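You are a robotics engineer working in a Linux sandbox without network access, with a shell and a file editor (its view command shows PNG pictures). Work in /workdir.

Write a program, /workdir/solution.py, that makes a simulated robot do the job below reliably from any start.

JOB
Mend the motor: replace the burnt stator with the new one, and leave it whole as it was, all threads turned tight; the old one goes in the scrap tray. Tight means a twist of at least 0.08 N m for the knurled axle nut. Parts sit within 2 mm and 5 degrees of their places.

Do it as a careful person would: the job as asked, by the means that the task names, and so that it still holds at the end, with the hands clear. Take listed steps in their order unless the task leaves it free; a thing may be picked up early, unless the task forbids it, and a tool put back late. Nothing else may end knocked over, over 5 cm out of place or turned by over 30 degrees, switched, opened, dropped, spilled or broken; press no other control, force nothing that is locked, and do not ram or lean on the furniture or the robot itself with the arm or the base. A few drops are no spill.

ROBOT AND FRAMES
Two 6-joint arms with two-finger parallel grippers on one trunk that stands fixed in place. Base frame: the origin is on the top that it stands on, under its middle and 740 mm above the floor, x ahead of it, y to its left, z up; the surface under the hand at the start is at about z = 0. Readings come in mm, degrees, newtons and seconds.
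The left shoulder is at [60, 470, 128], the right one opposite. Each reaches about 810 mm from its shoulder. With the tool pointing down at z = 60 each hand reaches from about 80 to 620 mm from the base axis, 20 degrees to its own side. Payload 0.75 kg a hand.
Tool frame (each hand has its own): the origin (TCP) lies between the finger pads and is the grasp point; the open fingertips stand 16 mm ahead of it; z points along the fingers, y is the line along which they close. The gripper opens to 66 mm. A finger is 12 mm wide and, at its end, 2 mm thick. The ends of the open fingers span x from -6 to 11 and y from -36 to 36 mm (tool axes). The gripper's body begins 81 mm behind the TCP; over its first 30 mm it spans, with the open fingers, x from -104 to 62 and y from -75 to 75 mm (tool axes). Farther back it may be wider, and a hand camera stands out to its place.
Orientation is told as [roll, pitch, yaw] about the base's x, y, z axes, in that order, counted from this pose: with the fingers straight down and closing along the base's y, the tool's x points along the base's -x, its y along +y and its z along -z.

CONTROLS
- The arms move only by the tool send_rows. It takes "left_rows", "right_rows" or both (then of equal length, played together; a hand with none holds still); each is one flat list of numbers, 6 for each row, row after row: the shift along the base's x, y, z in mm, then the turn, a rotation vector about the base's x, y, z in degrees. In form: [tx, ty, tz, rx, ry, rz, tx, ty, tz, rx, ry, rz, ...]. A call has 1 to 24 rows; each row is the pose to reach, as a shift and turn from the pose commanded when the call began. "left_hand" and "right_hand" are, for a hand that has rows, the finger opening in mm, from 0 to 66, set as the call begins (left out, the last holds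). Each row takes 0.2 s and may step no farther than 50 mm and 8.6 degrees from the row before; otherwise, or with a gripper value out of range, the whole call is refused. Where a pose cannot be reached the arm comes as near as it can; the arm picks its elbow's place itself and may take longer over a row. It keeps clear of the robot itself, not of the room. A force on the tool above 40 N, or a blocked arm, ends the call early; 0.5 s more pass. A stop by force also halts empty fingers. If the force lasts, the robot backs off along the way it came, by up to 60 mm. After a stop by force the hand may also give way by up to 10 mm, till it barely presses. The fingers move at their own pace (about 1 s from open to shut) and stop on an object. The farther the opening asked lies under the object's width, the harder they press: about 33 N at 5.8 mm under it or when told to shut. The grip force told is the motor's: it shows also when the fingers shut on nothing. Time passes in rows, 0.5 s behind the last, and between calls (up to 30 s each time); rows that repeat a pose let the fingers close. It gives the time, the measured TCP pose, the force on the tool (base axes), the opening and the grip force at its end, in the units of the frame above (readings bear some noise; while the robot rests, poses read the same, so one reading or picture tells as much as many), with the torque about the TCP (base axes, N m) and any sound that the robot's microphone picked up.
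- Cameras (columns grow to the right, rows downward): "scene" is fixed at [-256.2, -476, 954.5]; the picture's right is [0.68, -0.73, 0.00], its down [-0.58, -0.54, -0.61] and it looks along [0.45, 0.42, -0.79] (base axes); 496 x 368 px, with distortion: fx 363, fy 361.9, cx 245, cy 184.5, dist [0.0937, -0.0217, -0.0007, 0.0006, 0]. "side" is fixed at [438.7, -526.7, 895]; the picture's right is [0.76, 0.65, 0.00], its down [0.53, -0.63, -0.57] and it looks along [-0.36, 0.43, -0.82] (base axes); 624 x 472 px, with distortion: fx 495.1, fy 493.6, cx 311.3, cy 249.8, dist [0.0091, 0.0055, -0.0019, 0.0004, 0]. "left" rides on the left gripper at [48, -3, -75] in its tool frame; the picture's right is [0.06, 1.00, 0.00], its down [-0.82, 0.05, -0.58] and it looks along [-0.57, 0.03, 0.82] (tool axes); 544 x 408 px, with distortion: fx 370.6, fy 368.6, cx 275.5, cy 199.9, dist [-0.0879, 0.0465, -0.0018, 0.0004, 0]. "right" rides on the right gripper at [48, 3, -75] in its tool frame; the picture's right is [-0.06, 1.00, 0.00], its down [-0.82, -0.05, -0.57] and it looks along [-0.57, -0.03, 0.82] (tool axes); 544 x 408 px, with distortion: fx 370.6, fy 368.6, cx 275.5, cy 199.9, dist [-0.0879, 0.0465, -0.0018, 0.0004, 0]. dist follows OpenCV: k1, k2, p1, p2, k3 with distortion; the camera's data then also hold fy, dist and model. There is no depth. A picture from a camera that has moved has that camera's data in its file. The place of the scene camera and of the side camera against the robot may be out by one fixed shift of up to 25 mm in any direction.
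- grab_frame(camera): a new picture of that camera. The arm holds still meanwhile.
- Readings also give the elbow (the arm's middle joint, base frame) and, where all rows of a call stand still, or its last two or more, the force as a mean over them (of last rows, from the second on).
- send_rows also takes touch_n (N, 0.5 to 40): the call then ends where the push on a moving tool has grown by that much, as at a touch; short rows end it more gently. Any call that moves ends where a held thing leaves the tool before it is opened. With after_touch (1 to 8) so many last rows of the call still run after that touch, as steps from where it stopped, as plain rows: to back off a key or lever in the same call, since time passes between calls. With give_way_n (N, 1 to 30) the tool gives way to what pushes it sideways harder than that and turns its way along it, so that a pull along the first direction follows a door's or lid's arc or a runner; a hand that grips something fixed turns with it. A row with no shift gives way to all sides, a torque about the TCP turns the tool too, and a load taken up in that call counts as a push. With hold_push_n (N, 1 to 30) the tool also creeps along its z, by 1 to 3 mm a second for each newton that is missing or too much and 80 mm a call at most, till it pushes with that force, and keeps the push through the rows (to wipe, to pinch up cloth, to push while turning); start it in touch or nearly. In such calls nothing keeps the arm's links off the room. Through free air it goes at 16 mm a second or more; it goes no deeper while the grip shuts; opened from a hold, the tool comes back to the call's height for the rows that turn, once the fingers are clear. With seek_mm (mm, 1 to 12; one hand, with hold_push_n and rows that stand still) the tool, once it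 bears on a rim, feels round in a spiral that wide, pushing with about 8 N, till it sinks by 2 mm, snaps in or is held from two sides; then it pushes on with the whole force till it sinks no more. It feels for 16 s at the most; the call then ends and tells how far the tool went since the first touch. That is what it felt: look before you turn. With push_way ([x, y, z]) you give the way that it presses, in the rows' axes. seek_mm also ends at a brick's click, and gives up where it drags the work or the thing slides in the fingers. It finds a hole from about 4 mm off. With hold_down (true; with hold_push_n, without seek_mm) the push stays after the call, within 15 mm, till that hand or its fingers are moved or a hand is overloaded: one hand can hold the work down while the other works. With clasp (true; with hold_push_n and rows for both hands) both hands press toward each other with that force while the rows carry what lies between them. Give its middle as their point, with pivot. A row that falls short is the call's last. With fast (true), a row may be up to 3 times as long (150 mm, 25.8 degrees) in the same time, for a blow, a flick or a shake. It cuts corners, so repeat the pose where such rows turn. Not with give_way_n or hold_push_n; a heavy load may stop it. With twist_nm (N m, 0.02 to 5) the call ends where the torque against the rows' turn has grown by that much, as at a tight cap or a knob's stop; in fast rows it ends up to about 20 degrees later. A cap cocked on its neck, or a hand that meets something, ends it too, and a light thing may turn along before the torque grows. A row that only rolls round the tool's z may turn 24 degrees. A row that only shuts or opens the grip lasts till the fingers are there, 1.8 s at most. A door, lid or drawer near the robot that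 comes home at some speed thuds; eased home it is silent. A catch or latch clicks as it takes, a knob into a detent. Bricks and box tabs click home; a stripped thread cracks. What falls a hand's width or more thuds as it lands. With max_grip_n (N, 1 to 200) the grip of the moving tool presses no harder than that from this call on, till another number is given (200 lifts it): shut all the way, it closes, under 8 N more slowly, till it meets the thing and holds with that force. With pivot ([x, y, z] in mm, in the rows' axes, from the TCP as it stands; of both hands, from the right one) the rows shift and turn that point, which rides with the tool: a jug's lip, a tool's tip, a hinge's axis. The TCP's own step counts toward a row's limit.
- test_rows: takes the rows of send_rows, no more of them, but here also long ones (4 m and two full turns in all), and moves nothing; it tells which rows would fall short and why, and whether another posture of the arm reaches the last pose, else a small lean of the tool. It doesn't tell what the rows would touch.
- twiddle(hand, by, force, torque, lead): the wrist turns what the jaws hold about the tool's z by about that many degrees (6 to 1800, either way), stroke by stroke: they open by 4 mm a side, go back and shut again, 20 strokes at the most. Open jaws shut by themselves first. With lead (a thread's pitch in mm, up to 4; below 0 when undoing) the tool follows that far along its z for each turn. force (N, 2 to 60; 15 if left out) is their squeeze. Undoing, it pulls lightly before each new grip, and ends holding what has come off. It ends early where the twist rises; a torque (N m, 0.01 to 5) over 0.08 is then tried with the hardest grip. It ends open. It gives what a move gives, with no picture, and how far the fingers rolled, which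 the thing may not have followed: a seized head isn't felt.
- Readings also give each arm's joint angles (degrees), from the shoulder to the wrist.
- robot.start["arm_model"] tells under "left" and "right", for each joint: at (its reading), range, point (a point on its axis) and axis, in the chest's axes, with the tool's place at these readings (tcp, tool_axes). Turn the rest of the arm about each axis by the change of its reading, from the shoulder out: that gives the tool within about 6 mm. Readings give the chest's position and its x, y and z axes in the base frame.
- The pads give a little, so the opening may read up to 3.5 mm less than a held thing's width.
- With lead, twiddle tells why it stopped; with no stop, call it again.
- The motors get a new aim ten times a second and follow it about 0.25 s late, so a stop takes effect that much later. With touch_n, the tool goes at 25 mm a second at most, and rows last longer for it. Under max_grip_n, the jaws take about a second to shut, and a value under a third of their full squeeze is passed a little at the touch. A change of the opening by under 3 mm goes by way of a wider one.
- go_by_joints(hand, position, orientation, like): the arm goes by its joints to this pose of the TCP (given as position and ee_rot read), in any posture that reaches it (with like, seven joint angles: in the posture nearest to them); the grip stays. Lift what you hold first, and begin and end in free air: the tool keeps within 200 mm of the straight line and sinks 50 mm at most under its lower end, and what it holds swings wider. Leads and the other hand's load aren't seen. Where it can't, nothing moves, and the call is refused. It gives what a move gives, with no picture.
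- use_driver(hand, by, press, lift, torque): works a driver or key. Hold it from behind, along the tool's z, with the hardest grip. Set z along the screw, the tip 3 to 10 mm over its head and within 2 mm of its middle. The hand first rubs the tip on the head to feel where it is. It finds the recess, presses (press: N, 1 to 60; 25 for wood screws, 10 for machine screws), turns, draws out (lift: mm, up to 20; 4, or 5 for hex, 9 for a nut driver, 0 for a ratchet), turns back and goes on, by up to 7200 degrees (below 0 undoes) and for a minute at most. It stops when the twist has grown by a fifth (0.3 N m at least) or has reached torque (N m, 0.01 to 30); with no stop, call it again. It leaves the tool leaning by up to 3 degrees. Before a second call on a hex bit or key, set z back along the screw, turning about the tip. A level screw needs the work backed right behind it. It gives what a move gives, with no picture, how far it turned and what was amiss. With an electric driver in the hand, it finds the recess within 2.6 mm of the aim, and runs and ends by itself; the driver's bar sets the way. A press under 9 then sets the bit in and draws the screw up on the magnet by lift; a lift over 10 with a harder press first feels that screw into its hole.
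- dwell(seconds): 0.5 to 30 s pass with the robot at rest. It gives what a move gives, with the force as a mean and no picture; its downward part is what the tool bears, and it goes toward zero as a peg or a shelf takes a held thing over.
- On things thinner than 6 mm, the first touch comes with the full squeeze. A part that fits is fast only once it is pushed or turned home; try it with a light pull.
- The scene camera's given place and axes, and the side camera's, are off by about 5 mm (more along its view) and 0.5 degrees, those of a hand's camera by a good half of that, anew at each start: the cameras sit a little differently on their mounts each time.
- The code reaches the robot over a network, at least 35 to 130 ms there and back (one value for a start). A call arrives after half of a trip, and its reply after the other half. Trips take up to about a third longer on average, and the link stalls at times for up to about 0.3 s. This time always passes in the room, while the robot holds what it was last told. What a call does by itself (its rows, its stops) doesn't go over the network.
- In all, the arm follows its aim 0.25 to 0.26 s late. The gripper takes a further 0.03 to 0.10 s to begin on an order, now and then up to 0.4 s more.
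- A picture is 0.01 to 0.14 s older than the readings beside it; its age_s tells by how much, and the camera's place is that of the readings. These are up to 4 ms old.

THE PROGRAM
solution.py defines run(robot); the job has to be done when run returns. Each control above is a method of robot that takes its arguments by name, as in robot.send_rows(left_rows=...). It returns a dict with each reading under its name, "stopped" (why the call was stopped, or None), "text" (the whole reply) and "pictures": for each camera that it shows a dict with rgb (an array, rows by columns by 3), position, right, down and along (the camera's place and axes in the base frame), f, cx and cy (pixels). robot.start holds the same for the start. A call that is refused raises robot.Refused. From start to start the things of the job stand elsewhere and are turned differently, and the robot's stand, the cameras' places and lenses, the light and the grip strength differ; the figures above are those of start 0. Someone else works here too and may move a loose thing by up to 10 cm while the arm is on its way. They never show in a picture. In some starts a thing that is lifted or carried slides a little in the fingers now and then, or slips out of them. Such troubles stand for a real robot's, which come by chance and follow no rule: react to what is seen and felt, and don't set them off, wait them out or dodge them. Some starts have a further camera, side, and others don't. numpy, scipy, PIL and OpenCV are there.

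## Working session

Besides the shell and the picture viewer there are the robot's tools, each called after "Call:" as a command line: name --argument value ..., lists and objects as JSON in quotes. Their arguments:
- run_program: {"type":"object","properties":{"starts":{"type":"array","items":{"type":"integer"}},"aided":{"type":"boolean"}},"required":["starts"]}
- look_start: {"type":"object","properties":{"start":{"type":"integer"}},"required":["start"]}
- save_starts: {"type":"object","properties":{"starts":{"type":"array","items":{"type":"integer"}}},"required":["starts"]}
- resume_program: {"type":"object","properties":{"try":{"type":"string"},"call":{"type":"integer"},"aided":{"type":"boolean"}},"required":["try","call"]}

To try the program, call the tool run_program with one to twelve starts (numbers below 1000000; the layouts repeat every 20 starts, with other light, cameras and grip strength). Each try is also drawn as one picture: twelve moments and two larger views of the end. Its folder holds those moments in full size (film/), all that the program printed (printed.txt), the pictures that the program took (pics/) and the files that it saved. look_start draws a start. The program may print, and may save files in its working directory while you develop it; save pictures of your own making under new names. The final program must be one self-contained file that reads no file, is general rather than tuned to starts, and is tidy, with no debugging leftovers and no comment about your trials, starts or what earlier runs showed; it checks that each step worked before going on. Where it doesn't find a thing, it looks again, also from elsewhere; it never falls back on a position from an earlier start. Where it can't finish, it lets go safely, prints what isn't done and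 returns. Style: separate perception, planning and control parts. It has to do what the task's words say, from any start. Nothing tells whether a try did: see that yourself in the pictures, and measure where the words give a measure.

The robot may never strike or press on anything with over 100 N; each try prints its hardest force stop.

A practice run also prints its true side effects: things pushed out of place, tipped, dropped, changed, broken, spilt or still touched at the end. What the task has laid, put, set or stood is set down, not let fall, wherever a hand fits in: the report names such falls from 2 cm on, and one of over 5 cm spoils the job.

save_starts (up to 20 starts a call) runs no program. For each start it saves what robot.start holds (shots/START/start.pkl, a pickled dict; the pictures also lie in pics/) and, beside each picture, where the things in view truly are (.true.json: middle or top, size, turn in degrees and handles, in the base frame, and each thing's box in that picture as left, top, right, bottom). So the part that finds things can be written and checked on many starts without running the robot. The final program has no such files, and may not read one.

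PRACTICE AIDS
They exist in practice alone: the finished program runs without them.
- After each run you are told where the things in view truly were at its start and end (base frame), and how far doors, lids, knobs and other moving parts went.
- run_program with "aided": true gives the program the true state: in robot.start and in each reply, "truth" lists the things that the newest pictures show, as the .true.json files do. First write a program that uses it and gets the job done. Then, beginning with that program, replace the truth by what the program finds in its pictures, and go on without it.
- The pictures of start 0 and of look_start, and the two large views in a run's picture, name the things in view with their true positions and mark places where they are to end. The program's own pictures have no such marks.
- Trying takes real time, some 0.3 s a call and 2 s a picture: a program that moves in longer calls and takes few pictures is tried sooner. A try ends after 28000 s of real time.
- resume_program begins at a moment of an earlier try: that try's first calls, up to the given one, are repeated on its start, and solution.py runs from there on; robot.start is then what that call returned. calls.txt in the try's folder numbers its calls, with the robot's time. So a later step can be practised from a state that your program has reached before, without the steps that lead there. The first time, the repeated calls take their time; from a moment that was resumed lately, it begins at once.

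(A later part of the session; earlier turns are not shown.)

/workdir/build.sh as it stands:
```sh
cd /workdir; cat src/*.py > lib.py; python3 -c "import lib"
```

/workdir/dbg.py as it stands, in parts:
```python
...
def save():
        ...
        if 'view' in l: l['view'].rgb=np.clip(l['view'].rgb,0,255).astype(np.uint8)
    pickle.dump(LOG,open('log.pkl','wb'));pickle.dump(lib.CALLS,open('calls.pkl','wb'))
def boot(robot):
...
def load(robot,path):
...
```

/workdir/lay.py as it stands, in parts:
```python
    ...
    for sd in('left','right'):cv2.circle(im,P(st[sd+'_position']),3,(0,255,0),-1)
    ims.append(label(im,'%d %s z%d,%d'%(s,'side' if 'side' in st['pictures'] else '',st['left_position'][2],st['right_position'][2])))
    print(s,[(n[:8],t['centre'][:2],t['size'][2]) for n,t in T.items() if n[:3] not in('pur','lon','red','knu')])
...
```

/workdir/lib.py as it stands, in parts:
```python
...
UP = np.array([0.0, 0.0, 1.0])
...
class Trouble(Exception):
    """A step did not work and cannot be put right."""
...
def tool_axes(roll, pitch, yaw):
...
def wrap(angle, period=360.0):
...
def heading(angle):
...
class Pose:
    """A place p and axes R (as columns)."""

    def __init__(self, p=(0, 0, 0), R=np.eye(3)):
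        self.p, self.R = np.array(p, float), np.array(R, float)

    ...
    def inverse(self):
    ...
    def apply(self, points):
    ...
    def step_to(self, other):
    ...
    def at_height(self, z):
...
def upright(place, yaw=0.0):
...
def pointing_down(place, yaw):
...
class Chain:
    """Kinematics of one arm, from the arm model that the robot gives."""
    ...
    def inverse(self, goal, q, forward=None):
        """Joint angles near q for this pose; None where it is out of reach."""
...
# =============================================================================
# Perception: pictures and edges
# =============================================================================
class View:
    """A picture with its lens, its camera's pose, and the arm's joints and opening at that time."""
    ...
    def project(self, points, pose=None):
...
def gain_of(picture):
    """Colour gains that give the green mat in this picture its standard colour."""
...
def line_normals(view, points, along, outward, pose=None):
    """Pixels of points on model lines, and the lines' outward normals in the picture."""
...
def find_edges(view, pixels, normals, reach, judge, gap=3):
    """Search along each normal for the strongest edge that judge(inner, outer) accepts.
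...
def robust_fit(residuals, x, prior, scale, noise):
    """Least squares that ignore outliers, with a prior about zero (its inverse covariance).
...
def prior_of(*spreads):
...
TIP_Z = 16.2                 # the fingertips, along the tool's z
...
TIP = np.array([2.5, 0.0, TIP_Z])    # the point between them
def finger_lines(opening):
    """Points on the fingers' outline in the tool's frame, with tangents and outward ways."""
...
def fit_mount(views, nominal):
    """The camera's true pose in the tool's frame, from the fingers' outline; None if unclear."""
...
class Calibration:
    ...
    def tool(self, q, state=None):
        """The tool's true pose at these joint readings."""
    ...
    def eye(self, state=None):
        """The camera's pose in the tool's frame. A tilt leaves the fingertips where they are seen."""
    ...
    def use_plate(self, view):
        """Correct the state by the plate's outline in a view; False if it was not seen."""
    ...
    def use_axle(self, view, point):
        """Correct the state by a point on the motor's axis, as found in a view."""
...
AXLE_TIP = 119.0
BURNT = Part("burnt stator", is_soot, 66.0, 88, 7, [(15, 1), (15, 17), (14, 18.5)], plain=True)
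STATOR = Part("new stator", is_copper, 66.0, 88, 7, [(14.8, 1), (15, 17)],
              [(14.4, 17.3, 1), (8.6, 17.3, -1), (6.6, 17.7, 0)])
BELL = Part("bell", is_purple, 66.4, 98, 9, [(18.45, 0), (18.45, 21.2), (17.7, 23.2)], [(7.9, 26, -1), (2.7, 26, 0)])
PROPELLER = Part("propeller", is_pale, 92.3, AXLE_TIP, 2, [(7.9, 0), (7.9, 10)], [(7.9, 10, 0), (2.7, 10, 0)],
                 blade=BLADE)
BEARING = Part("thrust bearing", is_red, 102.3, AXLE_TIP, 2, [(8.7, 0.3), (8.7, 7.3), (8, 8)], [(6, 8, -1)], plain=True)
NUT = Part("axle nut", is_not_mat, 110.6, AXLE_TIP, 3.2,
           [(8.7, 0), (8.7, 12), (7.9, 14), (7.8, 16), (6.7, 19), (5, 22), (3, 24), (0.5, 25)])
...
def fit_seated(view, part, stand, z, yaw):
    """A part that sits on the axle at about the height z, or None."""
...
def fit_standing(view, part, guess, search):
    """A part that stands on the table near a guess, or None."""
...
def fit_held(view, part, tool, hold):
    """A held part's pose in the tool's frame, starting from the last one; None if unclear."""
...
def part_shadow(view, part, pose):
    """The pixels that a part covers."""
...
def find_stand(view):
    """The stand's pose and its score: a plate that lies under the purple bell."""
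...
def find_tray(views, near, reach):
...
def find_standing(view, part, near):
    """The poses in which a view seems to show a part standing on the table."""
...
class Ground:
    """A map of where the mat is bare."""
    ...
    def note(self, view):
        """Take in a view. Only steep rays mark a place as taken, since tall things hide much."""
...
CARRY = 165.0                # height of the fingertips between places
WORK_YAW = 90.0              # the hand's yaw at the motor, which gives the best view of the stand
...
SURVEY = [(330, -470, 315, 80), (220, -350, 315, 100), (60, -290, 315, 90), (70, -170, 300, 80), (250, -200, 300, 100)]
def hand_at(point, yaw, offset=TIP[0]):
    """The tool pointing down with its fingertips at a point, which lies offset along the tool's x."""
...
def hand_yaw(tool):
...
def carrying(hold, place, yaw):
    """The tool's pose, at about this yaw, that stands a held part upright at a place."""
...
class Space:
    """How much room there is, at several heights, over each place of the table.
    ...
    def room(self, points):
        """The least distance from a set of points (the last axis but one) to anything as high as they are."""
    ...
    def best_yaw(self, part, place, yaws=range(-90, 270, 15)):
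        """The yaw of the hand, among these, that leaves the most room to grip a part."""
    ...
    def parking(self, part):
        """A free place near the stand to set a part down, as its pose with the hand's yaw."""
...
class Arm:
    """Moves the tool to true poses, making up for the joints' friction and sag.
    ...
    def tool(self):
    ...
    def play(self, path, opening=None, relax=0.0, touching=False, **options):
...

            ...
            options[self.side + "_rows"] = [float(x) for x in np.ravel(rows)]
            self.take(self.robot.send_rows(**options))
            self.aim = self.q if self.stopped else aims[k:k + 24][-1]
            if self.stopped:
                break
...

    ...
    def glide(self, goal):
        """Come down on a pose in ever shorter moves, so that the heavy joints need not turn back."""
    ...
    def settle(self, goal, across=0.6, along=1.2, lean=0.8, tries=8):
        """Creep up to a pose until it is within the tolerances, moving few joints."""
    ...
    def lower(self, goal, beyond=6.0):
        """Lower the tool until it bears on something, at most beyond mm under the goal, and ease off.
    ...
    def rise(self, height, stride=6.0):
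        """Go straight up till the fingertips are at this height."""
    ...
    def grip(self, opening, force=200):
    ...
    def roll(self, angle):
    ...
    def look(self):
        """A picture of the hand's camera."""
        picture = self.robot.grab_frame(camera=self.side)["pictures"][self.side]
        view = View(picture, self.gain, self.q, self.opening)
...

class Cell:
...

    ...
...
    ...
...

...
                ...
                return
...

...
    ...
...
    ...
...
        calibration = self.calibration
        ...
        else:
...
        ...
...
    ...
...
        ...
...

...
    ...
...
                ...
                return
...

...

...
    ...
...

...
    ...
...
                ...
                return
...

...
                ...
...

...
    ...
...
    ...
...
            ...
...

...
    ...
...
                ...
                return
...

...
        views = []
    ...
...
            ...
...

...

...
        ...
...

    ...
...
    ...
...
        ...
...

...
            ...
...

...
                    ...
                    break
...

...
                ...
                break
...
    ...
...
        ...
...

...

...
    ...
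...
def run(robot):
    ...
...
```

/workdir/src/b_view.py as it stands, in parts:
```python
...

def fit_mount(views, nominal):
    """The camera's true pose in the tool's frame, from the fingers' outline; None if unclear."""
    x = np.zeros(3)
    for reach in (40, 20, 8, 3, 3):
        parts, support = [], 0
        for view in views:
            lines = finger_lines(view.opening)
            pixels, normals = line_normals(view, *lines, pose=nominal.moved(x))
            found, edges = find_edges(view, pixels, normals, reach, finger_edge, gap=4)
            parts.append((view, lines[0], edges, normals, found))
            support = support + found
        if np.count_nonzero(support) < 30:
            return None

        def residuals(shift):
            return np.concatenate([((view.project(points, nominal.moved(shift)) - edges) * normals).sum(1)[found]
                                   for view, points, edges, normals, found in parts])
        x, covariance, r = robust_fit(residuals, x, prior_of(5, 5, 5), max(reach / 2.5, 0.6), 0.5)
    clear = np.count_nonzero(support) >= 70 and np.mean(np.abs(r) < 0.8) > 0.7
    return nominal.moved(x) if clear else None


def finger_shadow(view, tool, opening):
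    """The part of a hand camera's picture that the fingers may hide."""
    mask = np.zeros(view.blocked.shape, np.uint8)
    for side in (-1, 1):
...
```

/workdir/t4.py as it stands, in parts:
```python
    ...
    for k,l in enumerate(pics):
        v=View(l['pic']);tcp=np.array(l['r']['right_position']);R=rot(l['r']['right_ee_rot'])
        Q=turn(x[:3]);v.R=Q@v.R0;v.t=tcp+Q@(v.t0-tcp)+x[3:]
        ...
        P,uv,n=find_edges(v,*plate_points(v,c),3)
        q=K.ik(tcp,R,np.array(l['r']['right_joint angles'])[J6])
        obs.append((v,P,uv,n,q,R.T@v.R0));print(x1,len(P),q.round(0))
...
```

View /workdir/v/a.png

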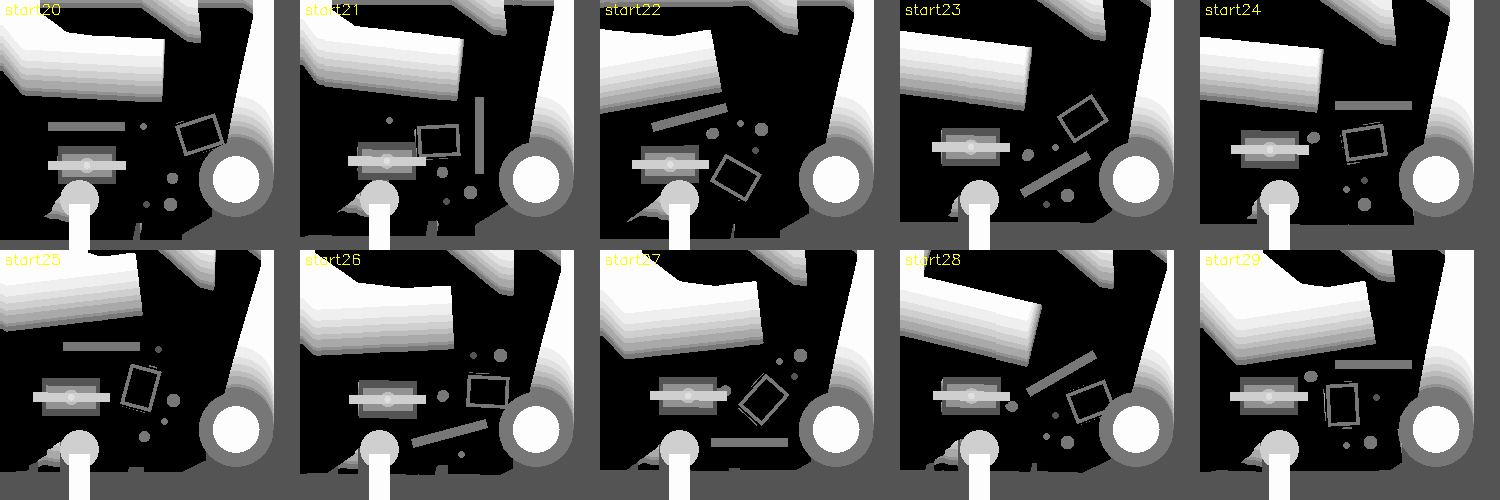

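```bash
cd /workdir && cat > src/g_job.py <<'E'


# =============================================================================
# Control: the job
# =============================================================================

class Slipped(Trouble):
    """A part is not in the fingers when it should be."""


class Cell:
    """The working arm, and what it has seen of the things around it."""

    def __init__(self, robot):
        self.arm = Arm(robot, "right")
        self.calibration = self.arm.calibration
        self.ground = Ground()
        self.tray = None
        self.motor = [BURNT, BELL, PROPELLER, BEARING, NUT]    # the parts on the axle, from below
        self.loose = {}                                        # the parts on the table, with their poses
        self.held, self.hold = None, None                      # the part in the hand, and its pose there
        self.blade_yaw = None                                  # the propeller's yaw on the axle

    @property
    def stand(self):
        return self.calibration.stand()

    def space(self, without=None):
        others = {part: pose for part, pose in self.loose.items() if part is not without}
        cleared = [(without, self.loose[without])] if without in self.loose else []
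        return Space(self.ground, self.arm.shoulder, self.stand, self.motor, self.tray, others, cleared)

    def seated(self, view, part, z=None):
        """The part's pose, if the view shows it on the axle."""
        return fit_seated(view, part, self.stand, part.seat if z is None else z, self.blade_yaw)

    def look(self, landmark=None):
        """Take a picture and learn from it; landmark is a part that sits on the axle."""
        view = self.arm.look()
        if self.held:
            self.hold = fit_held(view, self.held, self.arm.tool, self.hold) or self.hold
        self.calibration.use_plate(view)
        pose = landmark and self.seated(view, landmark)
        if pose:
            self.calibration.use_axle(view, pose.apply(UP * landmark.height * 0.7))
        if self.held:
            view.blocked |= part_shadow(view, self.held, self.arm.tool @ self.hold)
        self.ground.note(view)
        return view

    def check_hold(self):
        if self.held and abs(self.arm.opening - (2 * self.held.radius - 0.8)) > 2.5:
            raise Slipped(f"the {self.held.name} is not in the fingers")

    def move(self, goal, **options):
        """A move through free air."""
        for _ in range(3):
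            arrived = self.arm.move(goal, **options)
            self.check_hold()
            if arrived:
                return
        raise Trouble(f"the arm is held up ({self.arm.stopped})")

    def travel(self, goal):
        """Go up, across and down to a pose."""
        arm = self.arm
        height = max(CARRY + TIP_Z, goal.p[2])
        if np.abs(arm.tool.step_to(goal)[[0, 1, 5]]).max() > 30:
            if arm.tool.p[2] < height - 15:
                self.move(arm.tool.at_height(height))
            self.move(goal.at_height(height), stride=25)
        self.move(goal)

    def sweep(self):
        """Look over the table from above, with the fingers wide open."""
        self.arm.grip(66)
        for *place, yaw in SURVEY:
            self.travel(pointing_down(place, yaw))
            yield self.arm.look()

    def survey(self):
        """Find the stand, the tray and the new stator, and learn where the hand truly is."""
        calibration = self.calibration
        views = []
        for _ in range(2):
            views += self.sweep()
            mount = fit_mount(views, calibration.mount)
            if mount:
                calibration.mount = mount
            for view in views:
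                calibration.place(view)
            matches = sorted(((*find_stand(view), view) for view in views), key=lambda match: -match[1])
            if mount and matches[0][1] > 0.6:
                break
        else:
            raise Trouble("the motor's stand was not found" if mount else "the fingers were not seen")
        calibration.state[calibration.STAND] = *matches[0][0].p[:2], 90 + wrap(matches[0][0].yaw - 90, 180)
        for *_, view in matches:
            calibration.use_plate(view)
        self.arm.gain = np.median([self.arm.gain * gain_of({"rgb": view.rgb}) for view in views], 0)
        self.study_motor()
        for view in views:
            calibration.place(view)
            self.ground.note(view)
        self.tray, score = find_tray(views, self.stand.p / 2 + self.arm.shoulder / 2, 400)
        if score < 0.5:
            raise Trouble("the scrap tray was not found")
        if not any(self.spot(view, STATOR) for view in views[::-1]):
            self.search(STATOR)

    def study_motor(self):
        """Look at the motor from several sides, which sorts out the errors of the wrist."""
        self.blade_yaw = self.stand.yaw
        yaws = []
        for back, height, yaw in ((70, 200, 90), (45, 150, 140), (45, 150, 40), (10, 150, 10), (10, 150, 170), (10, 150, 90)):
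            self.travel(hand_at(self.stand.p + UP * height - heading(yaw) * back, yaw))
            view = self.look(BELL if height < CARRY else None)
            pose = self.seated(view, PROPELLER)
            if pose:
                yaws.append(self.blade_yaw + wrap(pose.yaw - self.blade_yaw, 180))
                self.blade_yaw = np.median(yaws)
        if not yaws:
            raise Trouble("the propeller was not found on the motor")

    def spot(self, view, part):
        """Note where a part stands, if this view shows it in a place where it can be."""
        for pose in find_standing(view, part, view.pose.p * [1, 1, 0]):
            taken = [other.p for known, other in self.loose.items() if known is not part]
            if (np.linalg.norm(pose.p - self.arm.shoulder) < 640 and np.linalg.norm(pose.p - self.stand.p) > 45
                    and all(np.linalg.norm(pose.p - place) > 18 for place in taken)):
                self.loose[part] = pose
                return True
        return False

    def search(self, part):
        """Look for a part all over the table."""
        self.loose.pop(part, None)
        for view in self.sweep():
            self.ground.note(view)
            if self.spot(view, part):
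                return
        raise Trouble(f"the {part.name} was not found")


class Handler(Cell):
    """Picks parts up and puts them down."""

    def close_on(self, part, pose):
        """Grip a part that stands at this pose between the fingers."""
        arm = self.arm
        arm.grip(0)
        self.held = part
        self.hold = arm.tool.inverse() @ pose
        self.hold.p[1] = 0
        self.check_hold()

    def release(self, height):
        """Open the fingers, and go up till their tips are at this height."""
        part, self.held = self.held, None
        self.arm.grip(part.opening)
        self.arm.rise(height)

    def take_off(self, part):
        """Draw the topmost part off the axle."""
        arm = self.arm
        yaw = self.blade_yaw if part is PROPELLER else WORK_YAW
        arm.grip(part.opening)
        self.travel(hand_at(self.stand.p + UP * (AXLE_TIP + 14), yaw))
        view = self.look(part)
        if part is PROPELLER:
            yaw = (self.seated(view, part) or upright(view.pose.p, yaw)).yaw
        self.move(hand_at(self.stand.p + UP * (part.seat + part.height + 6), yaw), stride=10)
        self.look(part)
        goal = hand_at(self.stand.p + UP * (part.seat + part.hold), yaw)
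        arm.glide(goal)
        arm.settle(goal, across=0.8, along=1.0)
        self.close_on(part, upright(self.stand.p + UP * part.seat, yaw))
        self.motor.remove(part)
        self.draw_up(AXLE_TIP + part.hold + 12)

    def draw_up(self, height):
        """Lift what has been gripped, and see that it came along."""
        for _ in range(3):
            self.arm.rise(height, stride=4)
            self.check_hold()
            if self.arm.tip[2] > height - 6:
                self.look()
                return
        raise Trouble(f"the {self.held.name} does not come free")

    def approach(self, part):
        """Bring the open hand over a part on the table; returns the hand's yaw."""
        arm = self.arm
        for _ in range(5):
            if part not in self.loose:
                self.search(part)
            pose = self.loose[part]
            yaws = [pose.yaw + k * 180 for k in (-1, 0, 1)] if part is PROPELLER else range(-90, 270, 15)
            yaw = self.space(part).best_yaw(part, pose.p, yaws)
            self.travel(hand_at(pose.p + UP * CARRY - heading(yaw) * 25, yaw))
            arm.grip(part.opening)
            for height, back, search in ((CARRY, 25, 12), (part.height + 45, 8, 8), (part.height + 8, 0, 5)):
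                if height < CARRY:
                    self.move(hand_at(pose.p + UP * height - heading(yaw) * back, yaw))
                view = self.look()
                pose = fit_standing(view, part, pose, search)
                if pose is None:
                    break
                self.loose[part] = pose
                yaw += wrap(pose.yaw - yaw, 180) * (part is PROPELLER)
            else:
                return yaw
            if not self.spot(view, part):
                del self.loose[part]
        raise Trouble(f"the {part.name} was not made out")

    def pick_up(self, part):
        """Take a part from the table."""
        yaw = self.approach(part)
        pose = self.loose[part]
        goal = hand_at(pose.p + UP * part.hold, yaw, 0.8 if part is NUT else TIP[0])
        self.arm.glide(goal)
        self.arm.settle(goal, across=1.0, along=0.9)
        self.close_on(part, upright(pose.p, yaw))
        del self.loose[part]
        self.draw_up(part.hold + 30)

    def set_down(self, place, yaw):
        """Stand the held part on a level surface; None if something is in the way, else its pose."""
        arm, part = self.arm, self.held
        self.travel(carrying(self.hold, place + UP * 32, yaw))
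        self.look()
        arm.glide(carrying(self.hold, place + UP * 4, yaw))
        self.check_hold()
        height = arm.lower(carrying(self.hold, place, yaw))
        self.check_hold()
        if height > 4.5:
            arm.rise(arm.tip[2] + 40)
            return None
        pose = arm.tool @ self.hold
        self.release(place[2] + part.height + 14)
        return upright(pose.p, pose.yaw)

    def park(self):
        """Stand the held part on a free place of the table."""
        part = self.held
        for _ in range(5):
            place = self.plan_parking(part)
            self.travel(carrying(self.hold, place.p + UP * (CARRY - part.hold) - heading(place.yaw) * 30, place.yaw))
            self.look()
            if self.space().room(place.p[None]) < part.radius + 12:
                continue
            pose = self.set_down(place.p, place.yaw)
            if pose:
                self.loose[part] = fit_standing(self.look(), part, pose, 5) or pose
                return
            self.ground.bare &= np.linalg.norm(self.ground.points - place.p, axis=-1) > 25
        raise Trouble(f"the {part.name} could not be set down")

    def plan_parking(self, part):
        """A place for a part that leaves room for the long propeller."""
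        kept = dict(self.loose)
        if PROPELLER in self.motor:
            self.loose[PROPELLER] = self.space().parking(PROPELLER)
        place = self.space().parking(part)
        self.loose = kept
        return place

    def scrap(self):
        """Stand the held part in the tray."""
        part = self.held
        for _ in range(4):
            yaw = self.space().best_yaw(part, self.tray.p + UP * 4)
            self.travel(carrying(self.hold, self.tray.p + UP * 215 - heading(yaw) * 45, yaw))
            tray, score = find_tray([self.look()], self.tray.p, 130)
            if score < 0.3:
                tray, score = find_tray(self.look_around(self.tray.p), self.tray.p, 160)
            moved, self.tray = np.linalg.norm(tray.p - self.tray.p), tray
            if score >= 0.3 and moved < 15 and self.set_down(tray.p + UP * 4, yaw):
                return
        raise Trouble(f"the {part.name} could not be put in the tray")

    def look_around(self, place):
        """Views of a place from above and from three sides."""
        views = []
        for yaw in (40, 90, 140):
            self.travel(hand_at(place + UP * 285 - heading(yaw) * 40, yaw))
            views.append(self.look())
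        return views

    def put_on(self):
        """Slide the held part down the axle to its seat; the fingers stay shut."""
        arm, part = self.arm, self.held
        seat = AXLE_TIP - 2.5 if part is NUT else part.seat
        for miss in [(0, 0), (0, 0), (1.8, 0), (-1.8, 0), (0, 1.8), (0, -1.8), (0, 0), (3, 0), (-3, 0), (0, 3), (0, -3)]:
            def goal(z):
                yaw = WORK_YAW
                if part is PROPELLER:
                    yaw = self.blade_yaw - wrap((arm.tool @ self.hold).yaw - hand_yaw(arm.tool), 180)
                return carrying(self.hold, self.stand.p + [*miss, z], yaw)
            if np.linalg.norm(arm.tool.step_to(goal(0))[:2]) > 30:
                self.travel(goal(CARRY - part.hold))
                self.look()
            self.move(goal(AXLE_TIP + 14), stride=10)
            self.look()
            arm.glide(goal(part.entry + 3))
            arm.settle(goal(part.entry + 3), across=0.7, along=2.0)
            self.check_hold()
            height = arm.lower(goal(seat))
            self.check_hold()
            if height < (2.5 if part is NUT else 4.5):
                self.motor.append(part)
                return
            arm.rise(arm.tip[2] + 12, stride=4)
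            self.check_hold()
        raise Trouble(f"the {part.name} does not go on the axle")


class Job(Handler):
    """The steps of the repair."""

    def __init__(self, robot):
        super().__init__(robot)
        self.robot = robot
        self.undone = ["take the motor apart", "scrap the burnt stator", "fit the new stator",
                       "put the motor together", "tighten the axle nut"]

    def clear_other_arm(self):
        other = Arm(self.robot, "left")
        if abs(other.tool.p[1]) < 350:
            other.move(other.tool.at_height(max(other.tool.p[2], 330)))
            other.move(pointing_down(other.shoulder + [240, 0, 330], 0))

    def around_nut(self, yaw, height=115.0, offset=0.0):
        """Put the open fingers around the nut, with the hand's axis on the axle."""
        arm = self.arm
        arm.grip(NUT.opening - 3)
        arm.roll(wrap(hand_yaw(arm.tool) - 90) + 90 - yaw)
        arm.settle(hand_at(self.stand.p + UP * height, yaw, offset), across=0.8, along=2.0, lean=1.0)

    def grip_nut(self, force=200):
        self.arm.grip(0, force)
        if abs(self.arm.opening - 16.6) > 2.5:
            raise Trouble("the axle nut is not between the fingers")

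    def unscrew(self):
        """Turn the nut until a light pull lifts it off."""
        arm = self.arm
        self.travel(hand_at(self.stand.p + UP * 142, WORK_YAW, 0))
        arm.grip(NUT.opening)
        self.look(NUT)
        arm.glide(hand_at(self.stand.p + UP * 115, WORK_YAW, 0))
        for strokes in (15, 5, 8, 8):
            for stroke in range(strokes):
                self.around_nut(0)
                self.grip_nut()
                arm.roll(-180)
            self.around_nut(WORK_YAW, 120.0, 0.8)
            self.look()
            pose = upright(self.stand.p + UP * (AXLE_TIP - 2.5), WORK_YAW)
            self.grip_nut(12)
            self.held, self.hold = NUT, arm.tool.inverse() @ pose
            arm.rise(arm.tip[2] + 24, stride=4)
            if abs(arm.opening - 16.8) < 1.2 and arm.tip[2] > 135:
                arm.grip(0)
                self.motor.remove(NUT)
                self.look()
                return
            self.held = None
            arm.grip(NUT.opening)
            self.move(hand_at(self.stand.p + UP * 142, WORK_YAW, 0), stride=8)
            self.look()
            arm.glide(hand_at(self.stand.p + UP * 115, WORK_YAW, 0))
        raise Trouble("the axle nut does not come off")

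    def screw_on(self):
        """Turn the nut down, and then on in small steps until the twist shows that it is tight."""
        arm = self.arm
        self.held = None
        idle = []
        arm.roll(90)
        for stroke in range(22):
            self.around_nut(180, 115.0 + max(3 - stroke, 0))
            self.grip_nut()
            start = arm.tool.p
            for step in [180] if stroke < 7 else [45] * 4:
                arm.roll(step)
                if stroke < 7:
                    idle.append(arm.twist)
                elif arm.twist > np.median(idle) + 0.07 or np.linalg.norm((arm.tool.p - start)[:2]) > 2.5:
                    if self.tighten(np.median(idle)):
                        return
                    break
        raise Trouble("the axle nut does not get tight")

    def tighten(self, idle):
        """Whether a few small turns bring the twist safely over the 0.08 N m that is asked."""
        arm = self.arm
        self.around_nut(135, 114.5, 1.2)
        self.grip_nut()
        twists = []
        for _ in range(14):
            arm.roll(5)
            twists.append(arm.twist - idle)
            if len(twists) >= 4 and np.mean(twists[-4:]) > 0.14:
                break
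        print(f"twist on the axle nut: {np.mean(twists[-4:]):.2f} N m")
        return np.mean(twists[-4:]) > 0.10

    def remove(self, part):
        if part is NUT:
            self.unscrew()
        else:
            self.take_off(part)
        if part is BURNT:
            self.scrap()
        else:
            self.park()

    def install(self, part):
        self.pick_up(part)
        self.put_on()
        if part is NUT:
            return
        self.release(AXLE_TIP + 14)
        if not self.seated(self.look(part), part):
            print(f"the {part.name} was not seen on its seat")

    def done(self):
        print("done:", self.undone.pop(0))

    def carry_out(self):
        self.clear_other_arm()
        self.survey()
        for part in (NUT, BEARING, PROPELLER, BELL):
            self.remove(part)
        self.done()
        self.remove(BURNT)
        self.done()
        self.install(STATOR)
        self.done()
        for part in (BELL, PROPELLER, BEARING, NUT):
            self.install(part)
        self.done()
        self.screw_on()
        self.done()

    def withdraw(self):
        """Set down what is still held, let go, and take the hand clear."""
        if self.held:
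            self.park()
        self.arm.grip(max(self.arm.opening, 32))
        self.arm.rise(CARRY)
        self.move(hand_at(self.arm.tip * [1, 1, 0] + [0, -80, 230], WORK_YAW))


def run(robot):
    job = Job(robot)
    for step in (job.carry_out, job.withdraw):
        try:
            step()
        except (Trouble, robot.Refused) as trouble:
            print("stopped:", trouble)
    if job.undone:
        print("not done:", "; ".join(job.undone))
E
sh build.sh
cat > wrap.py <<'E'
"""dev wrapper: logs calls, pictures and truth"""
import sys; sys.path.insert(0,'/workdir')
import pickle,numpy as np,lib,traceback,time,copy
from lib import *
np.set_printoptions(linewidth=200,suppress=True,precision=1)
KEY={'new':STATOR,'purple':BELL,'long':PROPELLER,'red':BEARING,'knurl':NUT,'burnt':BURNT}
class Rec:
    def __init__(s,robot):
        s.robot=robot;s.start=robot.start;s.Refused=robot.Refused;s.log=[];s.job=None;s.n=0;s.t=robot.start['time_s'];s.truth=None;s.views=[]
    def stack(s):
        return '/'.join(f.name for f in traceback.extract_stack() if f.filename.endswith('lib.py') and f.name not in('run','carry_out','play','remove','install','__init__'))
    def __getattr__(s,name):
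        def f(**k):
            r=getattr(s.robot,name)(**k);s.n+=1;s.t=r['time_s']
            if r.get('truth') is not None and name=='grab_frame': s.truth=r['truth']
            extra=r['text'].split('1.0]]')[-1].strip().replace('\n',' | ') if name!='grab_frame' else ''
            j=s.job;held=j.held.name[:6] if j and j.held else ''
            if r.get('stopped') or (extra and name!='grab_frame' and 'truth' not in extra[:12]): print('  !',s.n,s.t,s.stack(),held,r.get('stopped'),extra[:200])
            s.log.append(dict(n=s.n,name=name,where=s.stack(),held=held,reply={a:b for a,b in r.items() if a not in('pictures','truth')},args=k,
               tip=(j.calibration.tool(j.arm.chain.inverse(Pose(r['right_position'],tool_axes(*r['right_ee_rot'])),np.array(r['right_joint angles'])[Chain.JOINTS])).apply(TIP) if j and name=='send_rows' else None),stand=j.stand.p if j else None))
            return r
        return f
def tp(rec,part):
    for t in rec.truth or []:
        if 'centre' in t and KEY.get(t['name'].split()[0].replace('knurled','knurl')) is part: return t
def hook(rec):
    oi=Job.__init__
    def init(s,r): oi(s,r);rec.job=s
    Job.__init__=init
    ol=Arm.look
    def look(s):
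        v=ol(s);j=rec.job
        rec.views.append(dict(n=rec.n,tag='%d %s'%(rec.n,rec.stack()),view=v,truth=rec.truth,held=j.held and j.held.name,hold0=j.hold,job=j))
        return v
    Arm.look=look
    oc=Cell.look
    def clook(s,landmark=None):
        v=oc(s,landmark);L=rec.views[-1];L.update(hold=s.hold if s.held else None,tool=s.arm.tool,stand=s.stand,state=s.calibration.state.copy(),eye=s.calibration.eye(),loose={k.name:p for k,p in s.loose.items()})
        for t in rec.truth or []:
            if t['name'][:5] in('purpl','knurl','burnt') and 'centre' in t and t['centre'][2]>60 and not hasattr(rec,'axle'): rec.axle=np.array(t['centre'])*[1,1,0]
        if s.held and tp(rec,s.held) and hasattr(rec,'axle'):
            t=tp(rec,s.held);P=s.arm.tool@s.hold;L['err']=P.apply(UP*s.held.height/2)-(s.stand.p-rec.axle)-t['centre'];L['tilt']=(P.lean,t['tilt'])
        return v
    Cell.look=clook
    for cls,name in((Cell,'survey'),(Cell,'search'),(Handler,'take_off'),(Handler,'pick_up'),(Handler,'park'),(Handler,'scrap'),(Handler,'put_on'),(Job,'unscrew'),(Job,'screw_on'),(Arm,'lower')):
        def mk(f,name):
            def g(s,*a,**k):
                r=f(s,*a,**k);j=rec.job
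                msg='%s %s n%d t%.0f'%(name,a[0].name if a and isinstance(a[0],Part) else '',rec.n,rec.t)
                if name=='lower': msg='   lower rest %.1f off %s F %s'%(r,s.tool.step_to(a[0])[:2],s.force)
                elif j.held: L=rec.views[-1];msg+=' hold %s lean %.1f err %s tilt %s w %.1f'%(j.hold.p,j.hold.lean,L.get('err'),np.array(L.get('tilt',0)),j.arm.opening)
                print(msg)
                if name!='lower': rec.states[rec.n]=snapshot(j)
                return r
            return g
        setattr(cls,name,mk(getattr(cls,name),name))
    rec.states={}
def snapshot(j):
    a=j.arm;keep=a.robot,j.robot;a.robot=j.robot=None
    class P(pickle.Pickler):
        def persistent_id(s,o): return o.name if isinstance(o,Part) else None
    import io;b=io.BytesIO();P(b).dump(j);a.robot,j.robot=keep;return b.getvalue()
def restore(b):
    import io
    class U(pickle.Unpickler):
        def persistent_load(s,n): return {p.name:p for p in KEY.values()}[n]
    return U(io.BytesIO(b)).load()
def main(robot,body=None):
    rec=Rec(robot);hook(rec);t0=time.process_time()
    try: (body or lib.run)(rec)
    finally:
        for L in rec.views:
            L.pop('job',None);L['view'].rgb=np.clip(L['view'].rgb,0,255).astype(np.uint8)
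        pickle.dump(rec.views,open('log.pkl','wb'));pickle.dump(rec.log,open('calls.pkl','wb'));pickle.dump(rec.states,open('states.pkl','wb'))
        print('END n%d t%.0f pics %d cpu %.0f'%(rec.n,rec.t,len(rec.views),time.process_time()-t0))
def resume(rec,run,n):
    j=restore(pickle.load(open('/workdir/runs/%s/states.pkl'%run,'rb'))[n]);j.robot=j.arm.robot=rec;rec.job=j;rec.n=n;return j
E
cat > dev_solution.py <<'E'
import sys; sys.path.insert(0,'/workdir')
import wrap
def run(robot): wrap.main(robot)
E
cp dev_solution.py solution.py; git add -A src >/dev/null; git -c user.name=x -c user.email=x commit -qm "first whole job" ; echo ok
```

```text
okbash: git: command not found
bash: git: command not found
```

Call:
run_program --starts '[31]' --aided true

```text
start 31: the program crashed; ended at 5 s after 4 calls; force stops 0; side effects: none; picture: runs/016_start31/film.png
truly, at the start (base frame, mm): new stator middle [195.0, -160.0, 10.0], turned -29.0 degrees; purple motor bell middle [108.0, -20.0, 80.0], turned -90.0 degrees; long white propeller middle [108.0, -20.0, 98.0], turned -90.0 degrees; red thrust bearing middle [108.0, -20.0, 107.0], turned -90.0 degrees; knurled axle nut middle [108.0, -20.0, 124.0], turned -90.0 degrees; scrap tray top [73.0, -202.0, 4.0], turned 26.0 degrees; duct tape middle [483.0, 410.0, 24.0], turned -60.0 degrees; scrap tray middle [73.0, -202.0, 12.0], turned 26.0 degrees; leaflet middle [416.0, -23.0, 133.0], turned -82.0 degrees; ruler middle [513.0, -430.0, 2.0], turned -84.0 degrees
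truly, at the end (base frame, mm): new stator middle [195.0, -160.0, 10.0], turned -29.0 degrees; purple motor bell middle [108.0, -20.0, 80.0], turned -90.0 degrees; long white propeller middle [108.0, -20.0, 98.0], turned -90.0 degrees; red thrust bearing middle [108.0, -20.0, 107.0], turned -90.0 degrees; knurled axle nut middle [108.0, -20.0, 124.0], turned -90.0 degrees; scrap tray top [73.0, -202.0, 4.0], turned 26.0 degrees; duct tape middle [483.0, 410.0, 24.0], turned -60.0 degrees; ruler middle [513.0, -430.0, 2.0], turned -84.0 degrees
END n4 t5 pics 0 cpu 0
Traceback (most recent call last):
  File "solution.py", line 3, in run
    def run(robot): wrap.main(robot)
                    ~~~~~~~~~^^^^^^^
  File "/workdir/wrap.py", line 70, in main
    try: (body or lib.run)(rec)
         ~~~~~~~~~~~~~~~~~^^^^^
  File "/workdir/lib.py", line 1496, in run
    step()
    ~~~~^^
  File "/workdir/lib.py", line 1469, in carry_out
    self.survey()
    ~~~~~~~~~~~^^
  File "/workdir/wrap.py", line 48, in g
    r=f(s,*a,**k);j=rec.job
  File "/workdir/lib.py", line 1121, in survey
    views += self.sweep()
  File "/workdir/lib.py", line 1114, in sweep
    yield self.arm.look()
          ~~~~~~~~~~~~~^^
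  File "/workdir/wrap.py", line 32, in look
    v=ol(s);j=rec.job
  File "/workdir/lib.py", line 1032, in look
    picture = self.robot.grab_frame(camera=self.side)["pictures"][self.side]
              ~~~~~~~~~~~~~~~~~~~~~^^^^^^^^^^^^^^^^^^
  File "/workdir/wrap.py", line 14, in f
    r=getattr(s.robot,name)(**k);s.n+=1;s.t=r['time_s']
                                            ~^^^^^^^^^^
KeyError: 'time_s'
```

```bash
cd /workdir && sed -i "s/s.n+=1;s.t=r\['time_s'\]/s.n+=1;s.t=r.get('time_s',s.t)/" wrap.py && wc -l src/* && mkdir -p bak && cp lib.py bak/lib_01.py
```

```text
  143 src/a_head.py
  311 src/b_view.py
  183 src/c_parts.py
  108 src/d_ground.py
  122 src/e_plan.py
  168 src/f_arm.py
  465 src/g_job.py
 1500 total
```

Call:
run_program --starts '[31]' --aided true

```text
start 31: the program ran to its end; ended at 36 s after 34 calls; force stops 0; side effects: none; picture: runs/017_start31/film.png
truly, at the start (base frame, mm): new stator middle [195.0, -160.0, 10.0], turned -29.0 degrees; purple motor bell middle [108.0, -20.0, 80.0], turned -90.0 degrees; long white propeller middle [108.0, -20.0, 98.0], turned -90.0 degrees; red thrust bearing middle [108.0, -20.0, 107.0], turned -90.0 degrees; knurled axle nut middle [108.0, -20.0, 124.0], turned -90.0 degrees; scrap tray top [73.0, -202.0, 4.0], turned 26.0 degrees; duct tape middle [483.0, 410.0, 24.0], turned -60.0 degrees; scrap tray middle [73.0, -202.0, 12.0], turned 26.0 degrees; leaflet middle [416.0, -23.0, 133.0], turned -82.0 degrees; ruler middle [513.0, -430.0, 2.0], turned -84.0 degrees
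truly, at the end (base frame, mm): new stator middle [195.0, -160.0, 10.0], turned -29.0 degrees; purple motor bell middle [108.0, -20.0, 80.0], turned -90.0 degrees; long white propeller middle [108.0, -20.0, 98.0], turned -90.0 degrees; red thrust bearing middle [108.0, -20.0, 107.0], turned -90.0 degrees; knurled axle nut middle [108.0, -20.0, 124.0], turned -90.0 degrees; burnt stator middle [108.0, -20.0, 76.0], turned -90.0 degrees; scrap tray top [73.0, -202.0, 4.0], turned 26.0 degrees; leaflet middle [416.0, -23.0, 133.0], turned -82.0 degrees; scrap tray middle [73.0, -202.0, 12.0], turned 26.0 degrees; duct tape middle [483.0, 410.0, 24.0], turned -60.0 degrees
stopped: the fingers were not seen
stopped: 66.2 is not a number from 0 to 66
not done: take the motor apart; scrap the burnt stator; fit the new stator; put the motor together; tighten the axle nut
END n33 t35 pics 10 cpu 3
```

```bash
cd /workdir && cat > t15.py <<'E'
from ov import *
L=pickle.load(open('runs/017_start31/log.pkl','rb'));V=[l['view'] for l in L]
for v in V: v.rgb=v.rgb.astype(np.float32)
nominal=pickle.load(open('sur.pkl','rb'))[0][1].mount
S=pickle.load(open('sur.pkl','rb'))[0][5]
nominal=S['shots'][-1]['reading'].inverse()@View(S['shots'][-1]['picture']).pose
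st=S['start'];n2=Pose(st['right_position'],tool_axes(*st['right_ee_rot'])).inverse()@View(st['pictures']['right']).pose
print(nominal.p,nominal.step_to(n2))
x=np.zeros(3);ims=[]
for reach in (40, 20, 8, 3, 3):
    parts, support = [], 0
    for view in V:
        lines = finger_lines(view.opening)
        pixels, normals = line_normals(view, *lines, pose=nominal.moved(x))
        found, edges = find_edges(view, pixels, normals, reach, finger_edge, gap=4)
        parts.append((view, lines[0], edges, normals, found));support = support + found
    def residuals(shift): return np.concatenate([((view.project(points, nominal.moved(shift)) - edges) * normals).sum(1)[found] for view, points, edges, normals, found in parts])
    x, covariance, r = robust_fit(residuals, x, prior_of(5, 5, 5), max(reach / 2.5, 0.6), 0.5)
    print(reach,x,np.count_nonzero(support),np.mean(np.abs(r)<.8))
for view,points,edges,normals,found in parts[:2]:
    im=cv2.resize(view.rgb.astype(np.uint8),None,fx=1.5,fy=1.5)
    for p,f in zip(view.project(points,nominal.moved(x)),found): cv2.circle(im,tuple((p*1.5+.25).round().astype(int).tolist()),1,(0,255,255) if f else (255,0,0),-1)
    ims.append(im[100:400])
sheet(ims,2,'v/a.png')
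E
python3 t15.py
```

```text
[ 47.24   1.45 -74.63] [-0.28  1.87  0.08 -0.13  0.09  0.12]
40 [ -1.96   4.4  -22.31] 49 0.5786802030456852
20 [  0.56   3.26 -17.4 ] 40 0.27450980392156865
8 [  1.08   2.74 -18.59] 43 0.5357142857142857
3 [  1.    2.8 -18.6] 29 0.6483516483516484
3 [  1.1    2.76 -18.45] 29 0.6521739130434783
```

View /workdir/v/a.png

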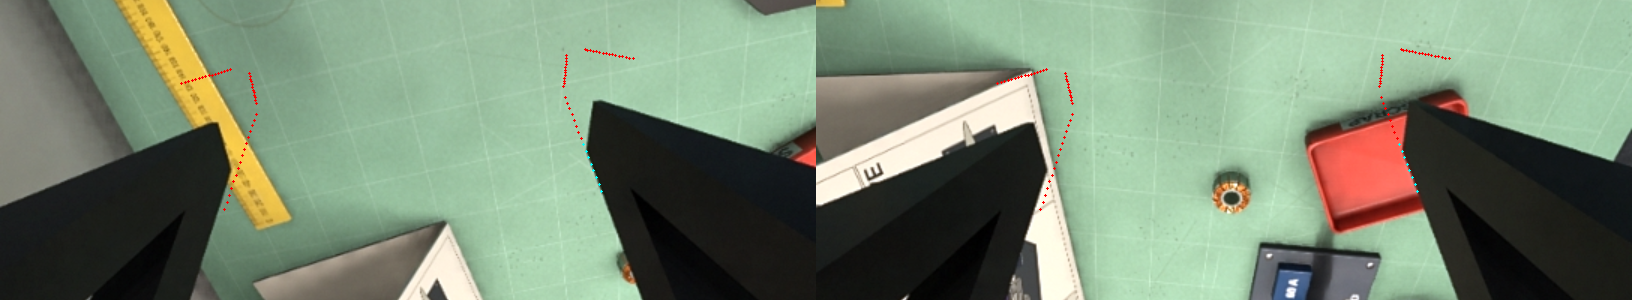

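```bash
cd /workdir && python3 - <<'E'
s=open('t15.py').read()
s=s.replace("x=np.zeros(3);ims=[]","nominal=pickle.load(open('sur.pkl','rb'))[0][1].chain.forward(V[-1].q).inverse()@V[-1].pose;print(nominal.p,nominal.R,V[0].K)\nx=np.zeros(3);ims=[]")
open('t15.py','w').write(s)
E
python3 t15.py; cat runs/017_start31/pics/$(ls runs/017_start31/pics | grep right.json | tail -1)
```

```text
[ 47.24   1.45 -74.63] [-0.28  1.87  0.08 -0.13  0.09  0.12]
[ 46.78   2.93 -74.95] [[-0.06 -0.82 -0.57]
 [ 1.   -0.05 -0.03]
 [-0.   -0.58  0.82]] [[370.6   0.  275.5]
 [  0.  368.6 199.9]
 [  0.    0.    1. ]]
40 [ -1.3    2.55 -21.66] 52 0.5588235294117647
20 [  0.42   1.78 -18.08] 40 0.2755102040816326
8 [  0.89   1.37 -19.34] 35 0.5288461538461539
3 [  1.11   1.29 -19.  ] 30 0.6705882352941176
3 [  1.16   1.27 -18.95] 28 0.6781609195402298
{"position": [256.5, -246.9, 376.4], "right": [-0.9937, -0.1126, -0.0037], "down": [-0.0944, 0.8142, 0.5728], "along": [-0.0616, 0.5695, -0.8197], "f": 370.6, "cx": 275.5, "cy": 199.9, "fy": 368.6, "dist": [-0.0879, 0.0465, -0.0018, 0.0004, 0], "model": "radial", "age_s": 0.042}
```

View /workdir/v/a.png

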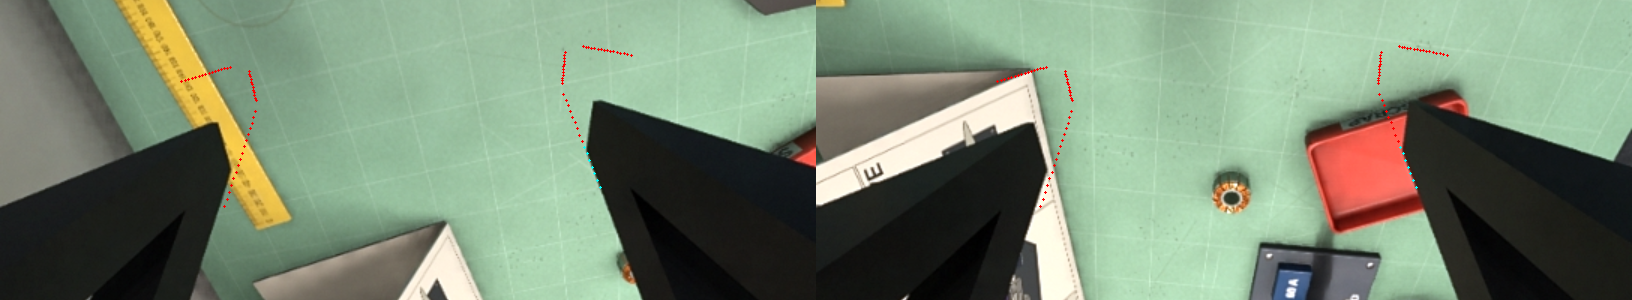

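```bash
cd /workdir && python3 - <<'E'
s=open('src/b_view.py').read()
a=s.index('def fit_mount');b=s.index('def finger_shadow')
s=s[:a]+'''def fit_mount(views, nominal):
    """The camera's true pose in the tool's frame, from the fingers' outline; None if unclear.

    The views have the same opening, so pooling them leaves dark fingers on a bright ground.
    """
    view = copy.copy(views[0])
    view.rgb = np.percentile([other.rgb for other in views], 70, axis=0)
    view.blocked = np.zeros_like(view.blocked)
    lines = finger_lines(np.mean([other.opening for other in views]))
    normals = line_normals(view, *lines, pose=nominal)[1]
    shifts = np.mgrid[-12:12.1:1, -12:12.1:1, -12:12.1:2].reshape(3, -1).T
    pixels = view.project(lines[0] - shifts[:, None], nominal)
    inner, outer = (view.colours(pixels + normals * k) for k in (-4, 4))
    x = shifts[np.argmax(finger_edge(inner, outer).sum((1, 2)) - 0.1 * np.linalg.norm(shifts, axis=1))]
    for reach in (8, 5, 3, 3):
        pixels, normals = line_normals(view, *lines, pose=nominal.moved(x))
        found, edges = find_edges(view, pixels, normals, reach, finger_edge, gap=4)

        def residuals(shift):
            return ((view.project(lines[0], nominal.moved(shift)) - edges) * normals).sum(1)[found]
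        x, _, r = robust_fit(residuals, x, prior_of(5, 5, 5), max(reach / 2.5, 0.6), 0.5)
    return nominal.moved(x) if np.count_nonzero(np.abs(r) < 0.8) >= 60 else None


'''+s[b:]
open('src/b_view.py','w').write(s)
s=open('src/g_job.py').read()
s=s.replace("self.arm.grip(max(self.arm.opening, 32))","self.arm.grip(np.clip(self.arm.opening, 32, 66))")
open('src/g_job.py','w').write(s)
E
sh build.sh; cat > t15.py <<'E'
from ov import *
import time
L=pickle.load(open('runs/017_start31/log.pkl','rb'));V=[l['view'] for l in L]
for v in V: v.rgb=v.rgb.astype(np.float32)
O=pickle.load(open('sur.pkl','rb'))
nominal=O[0][1].chain.forward(V[-1].q).inverse()@V[-1].pose
t=time.time();print(fit_mount(V[:5],nominal).p,fit_mount(V[5:],nominal).p,time.time()-t)
for name,C,V,T,off,S in O:
    st=S['start'];n2=Pose(st['right_position'],tool_axes(*st['right_ee_rot'])).inverse()@View(st['pictures']['right']).pose
    n1=S['shots'][-1]['reading'].inverse()@View(S['shots'][-1]['picture']).pose
    print(name,C.mount.p,fit_mount(V,n1).p-C.mount.p,n1.step_to(n2))
E
python3 t15.py
```

```text
[ 50.32   4.45 -71.68] [ 50.33   4.45 -71.69] 0.9134523868560791
start20 [ 49.02   4.   -76.33] [-0.01  0.01 -0.03] [-0.28  1.87  0.08 -0.13  0.09  0.12]
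start21 [ 46.48   3.25 -77.37] [ 0.    0.01 -0.02] [ 0.78  1.2  -0.11 -0.05  0.07 -0.01]
start22 [ 49.77   4.78 -70.8 ] [-0.05 -0.01 -0.03] [-1.72 -0.5  -0.52  0.14  0.05  0.1 ]
start23 [ 44.51   2.84 -75.74] [-0.03 -0.   -0.05] [ 1.67  0.78  0.04 -0.01 -0.03  0.09]
start24 [ 49.03   3.04 -75.94] [ 0.01  0.01 -0.04] [-0.38 -1.27 -0.1  -0.06 -0.04  0.02]
start25 [ 44.03   2.68 -77.35] [-0.    0.   -0.04] [ 1.93  0.17  0.    0.1  -0.09  0.26]
start26 [ 45.8    3.55 -78.87] [ 0.01  0.01 -0.01] [-1.02  2.04  0.22 -0.   -0.17  0.02]
start27 [ 47.33   4.21 -79.44] [-0.01  0.01 -0.02] [ 0.72  1.59  0.21  0.03 -0.05 -0.02]
start28 [ 49.11   3.26 -73.72] [-0.    0.01  0.01] [0.84 0.63 0.15 0.03 0.11 0.03]
start29 [ 46.03   4.91 -74.62] [-0.    0.01  0.03] [-0.29  2.21 -0.07  0.1  -0.03  0.02]
```

Call:
run_program --starts '[31]' --aided true

```text
start 31: the program ran to its end; ended at 215 s after 138 calls; force stops 0; side effects: none; picture: runs/018_start31/film.png
truly, at the start (base frame, mm): new stator middle [195.0, -160.0, 10.0], turned -29.0 degrees; purple motor bell middle [108.0, -20.0, 80.0], turned -90.0 degrees; long white propeller middle [108.0, -20.0, 98.0], turned -90.0 degrees; red thrust bearing middle [108.0, -20.0, 107.0], turned -90.0 degrees; knurled axle nut middle [108.0, -20.0, 124.0], turned -90.0 degrees; scrap tray top [73.0, -202.0, 4.0], turned 26.0 degrees; duct tape middle [483.0, 410.0, 24.0], turned -60.0 degrees; scrap tray middle [73.0, -202.0, 12.0], turned 26.0 degrees; leaflet middle [416.0, -23.0, 133.0], turned -82.0 degrees; ruler middle [513.0, -430.0, 2.0], turned -84.0 degrees
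truly, at the end (base frame, mm): new stator middle [195.0, -160.0, 10.0], turned -29.0 degrees; purple motor bell middle [108.0, -20.0, 80.0], turned -90.0 degrees; long white propeller middle [108.0, -20.0, 98.0], turned -90.0 degrees; red thrust bearing middle [108.0, -20.0, 107.0], turned -90.0 degrees; knurled axle nut middle [213.0, 0.0, 9.0], turned -155.0 degrees; burnt stator middle [108.0, -20.0, 76.0], turned -90.0 degrees; scrap tray top [73.0, -202.0, 4.0], turned 26.0 degrees; scrap tray middle [73.0, -202.0, 12.0], turned 26.0 degrees; leaflet middle [416.0, -23.0, 133.0], turned -82.0 degrees; duct tape middle [483.0, 410.0, 24.0], turned -60.0 degrees
survey  n36 t44
  ! 132 200.4 unscrew/around_nut/grip  None heard: thud
stopped: the axle nut is not between the fingers
not done: take the motor apart; scrap the burnt stator; fit the new stator; put the motor together; tighten the axle nut
END n138 t215 pics 12 cpu 5
```

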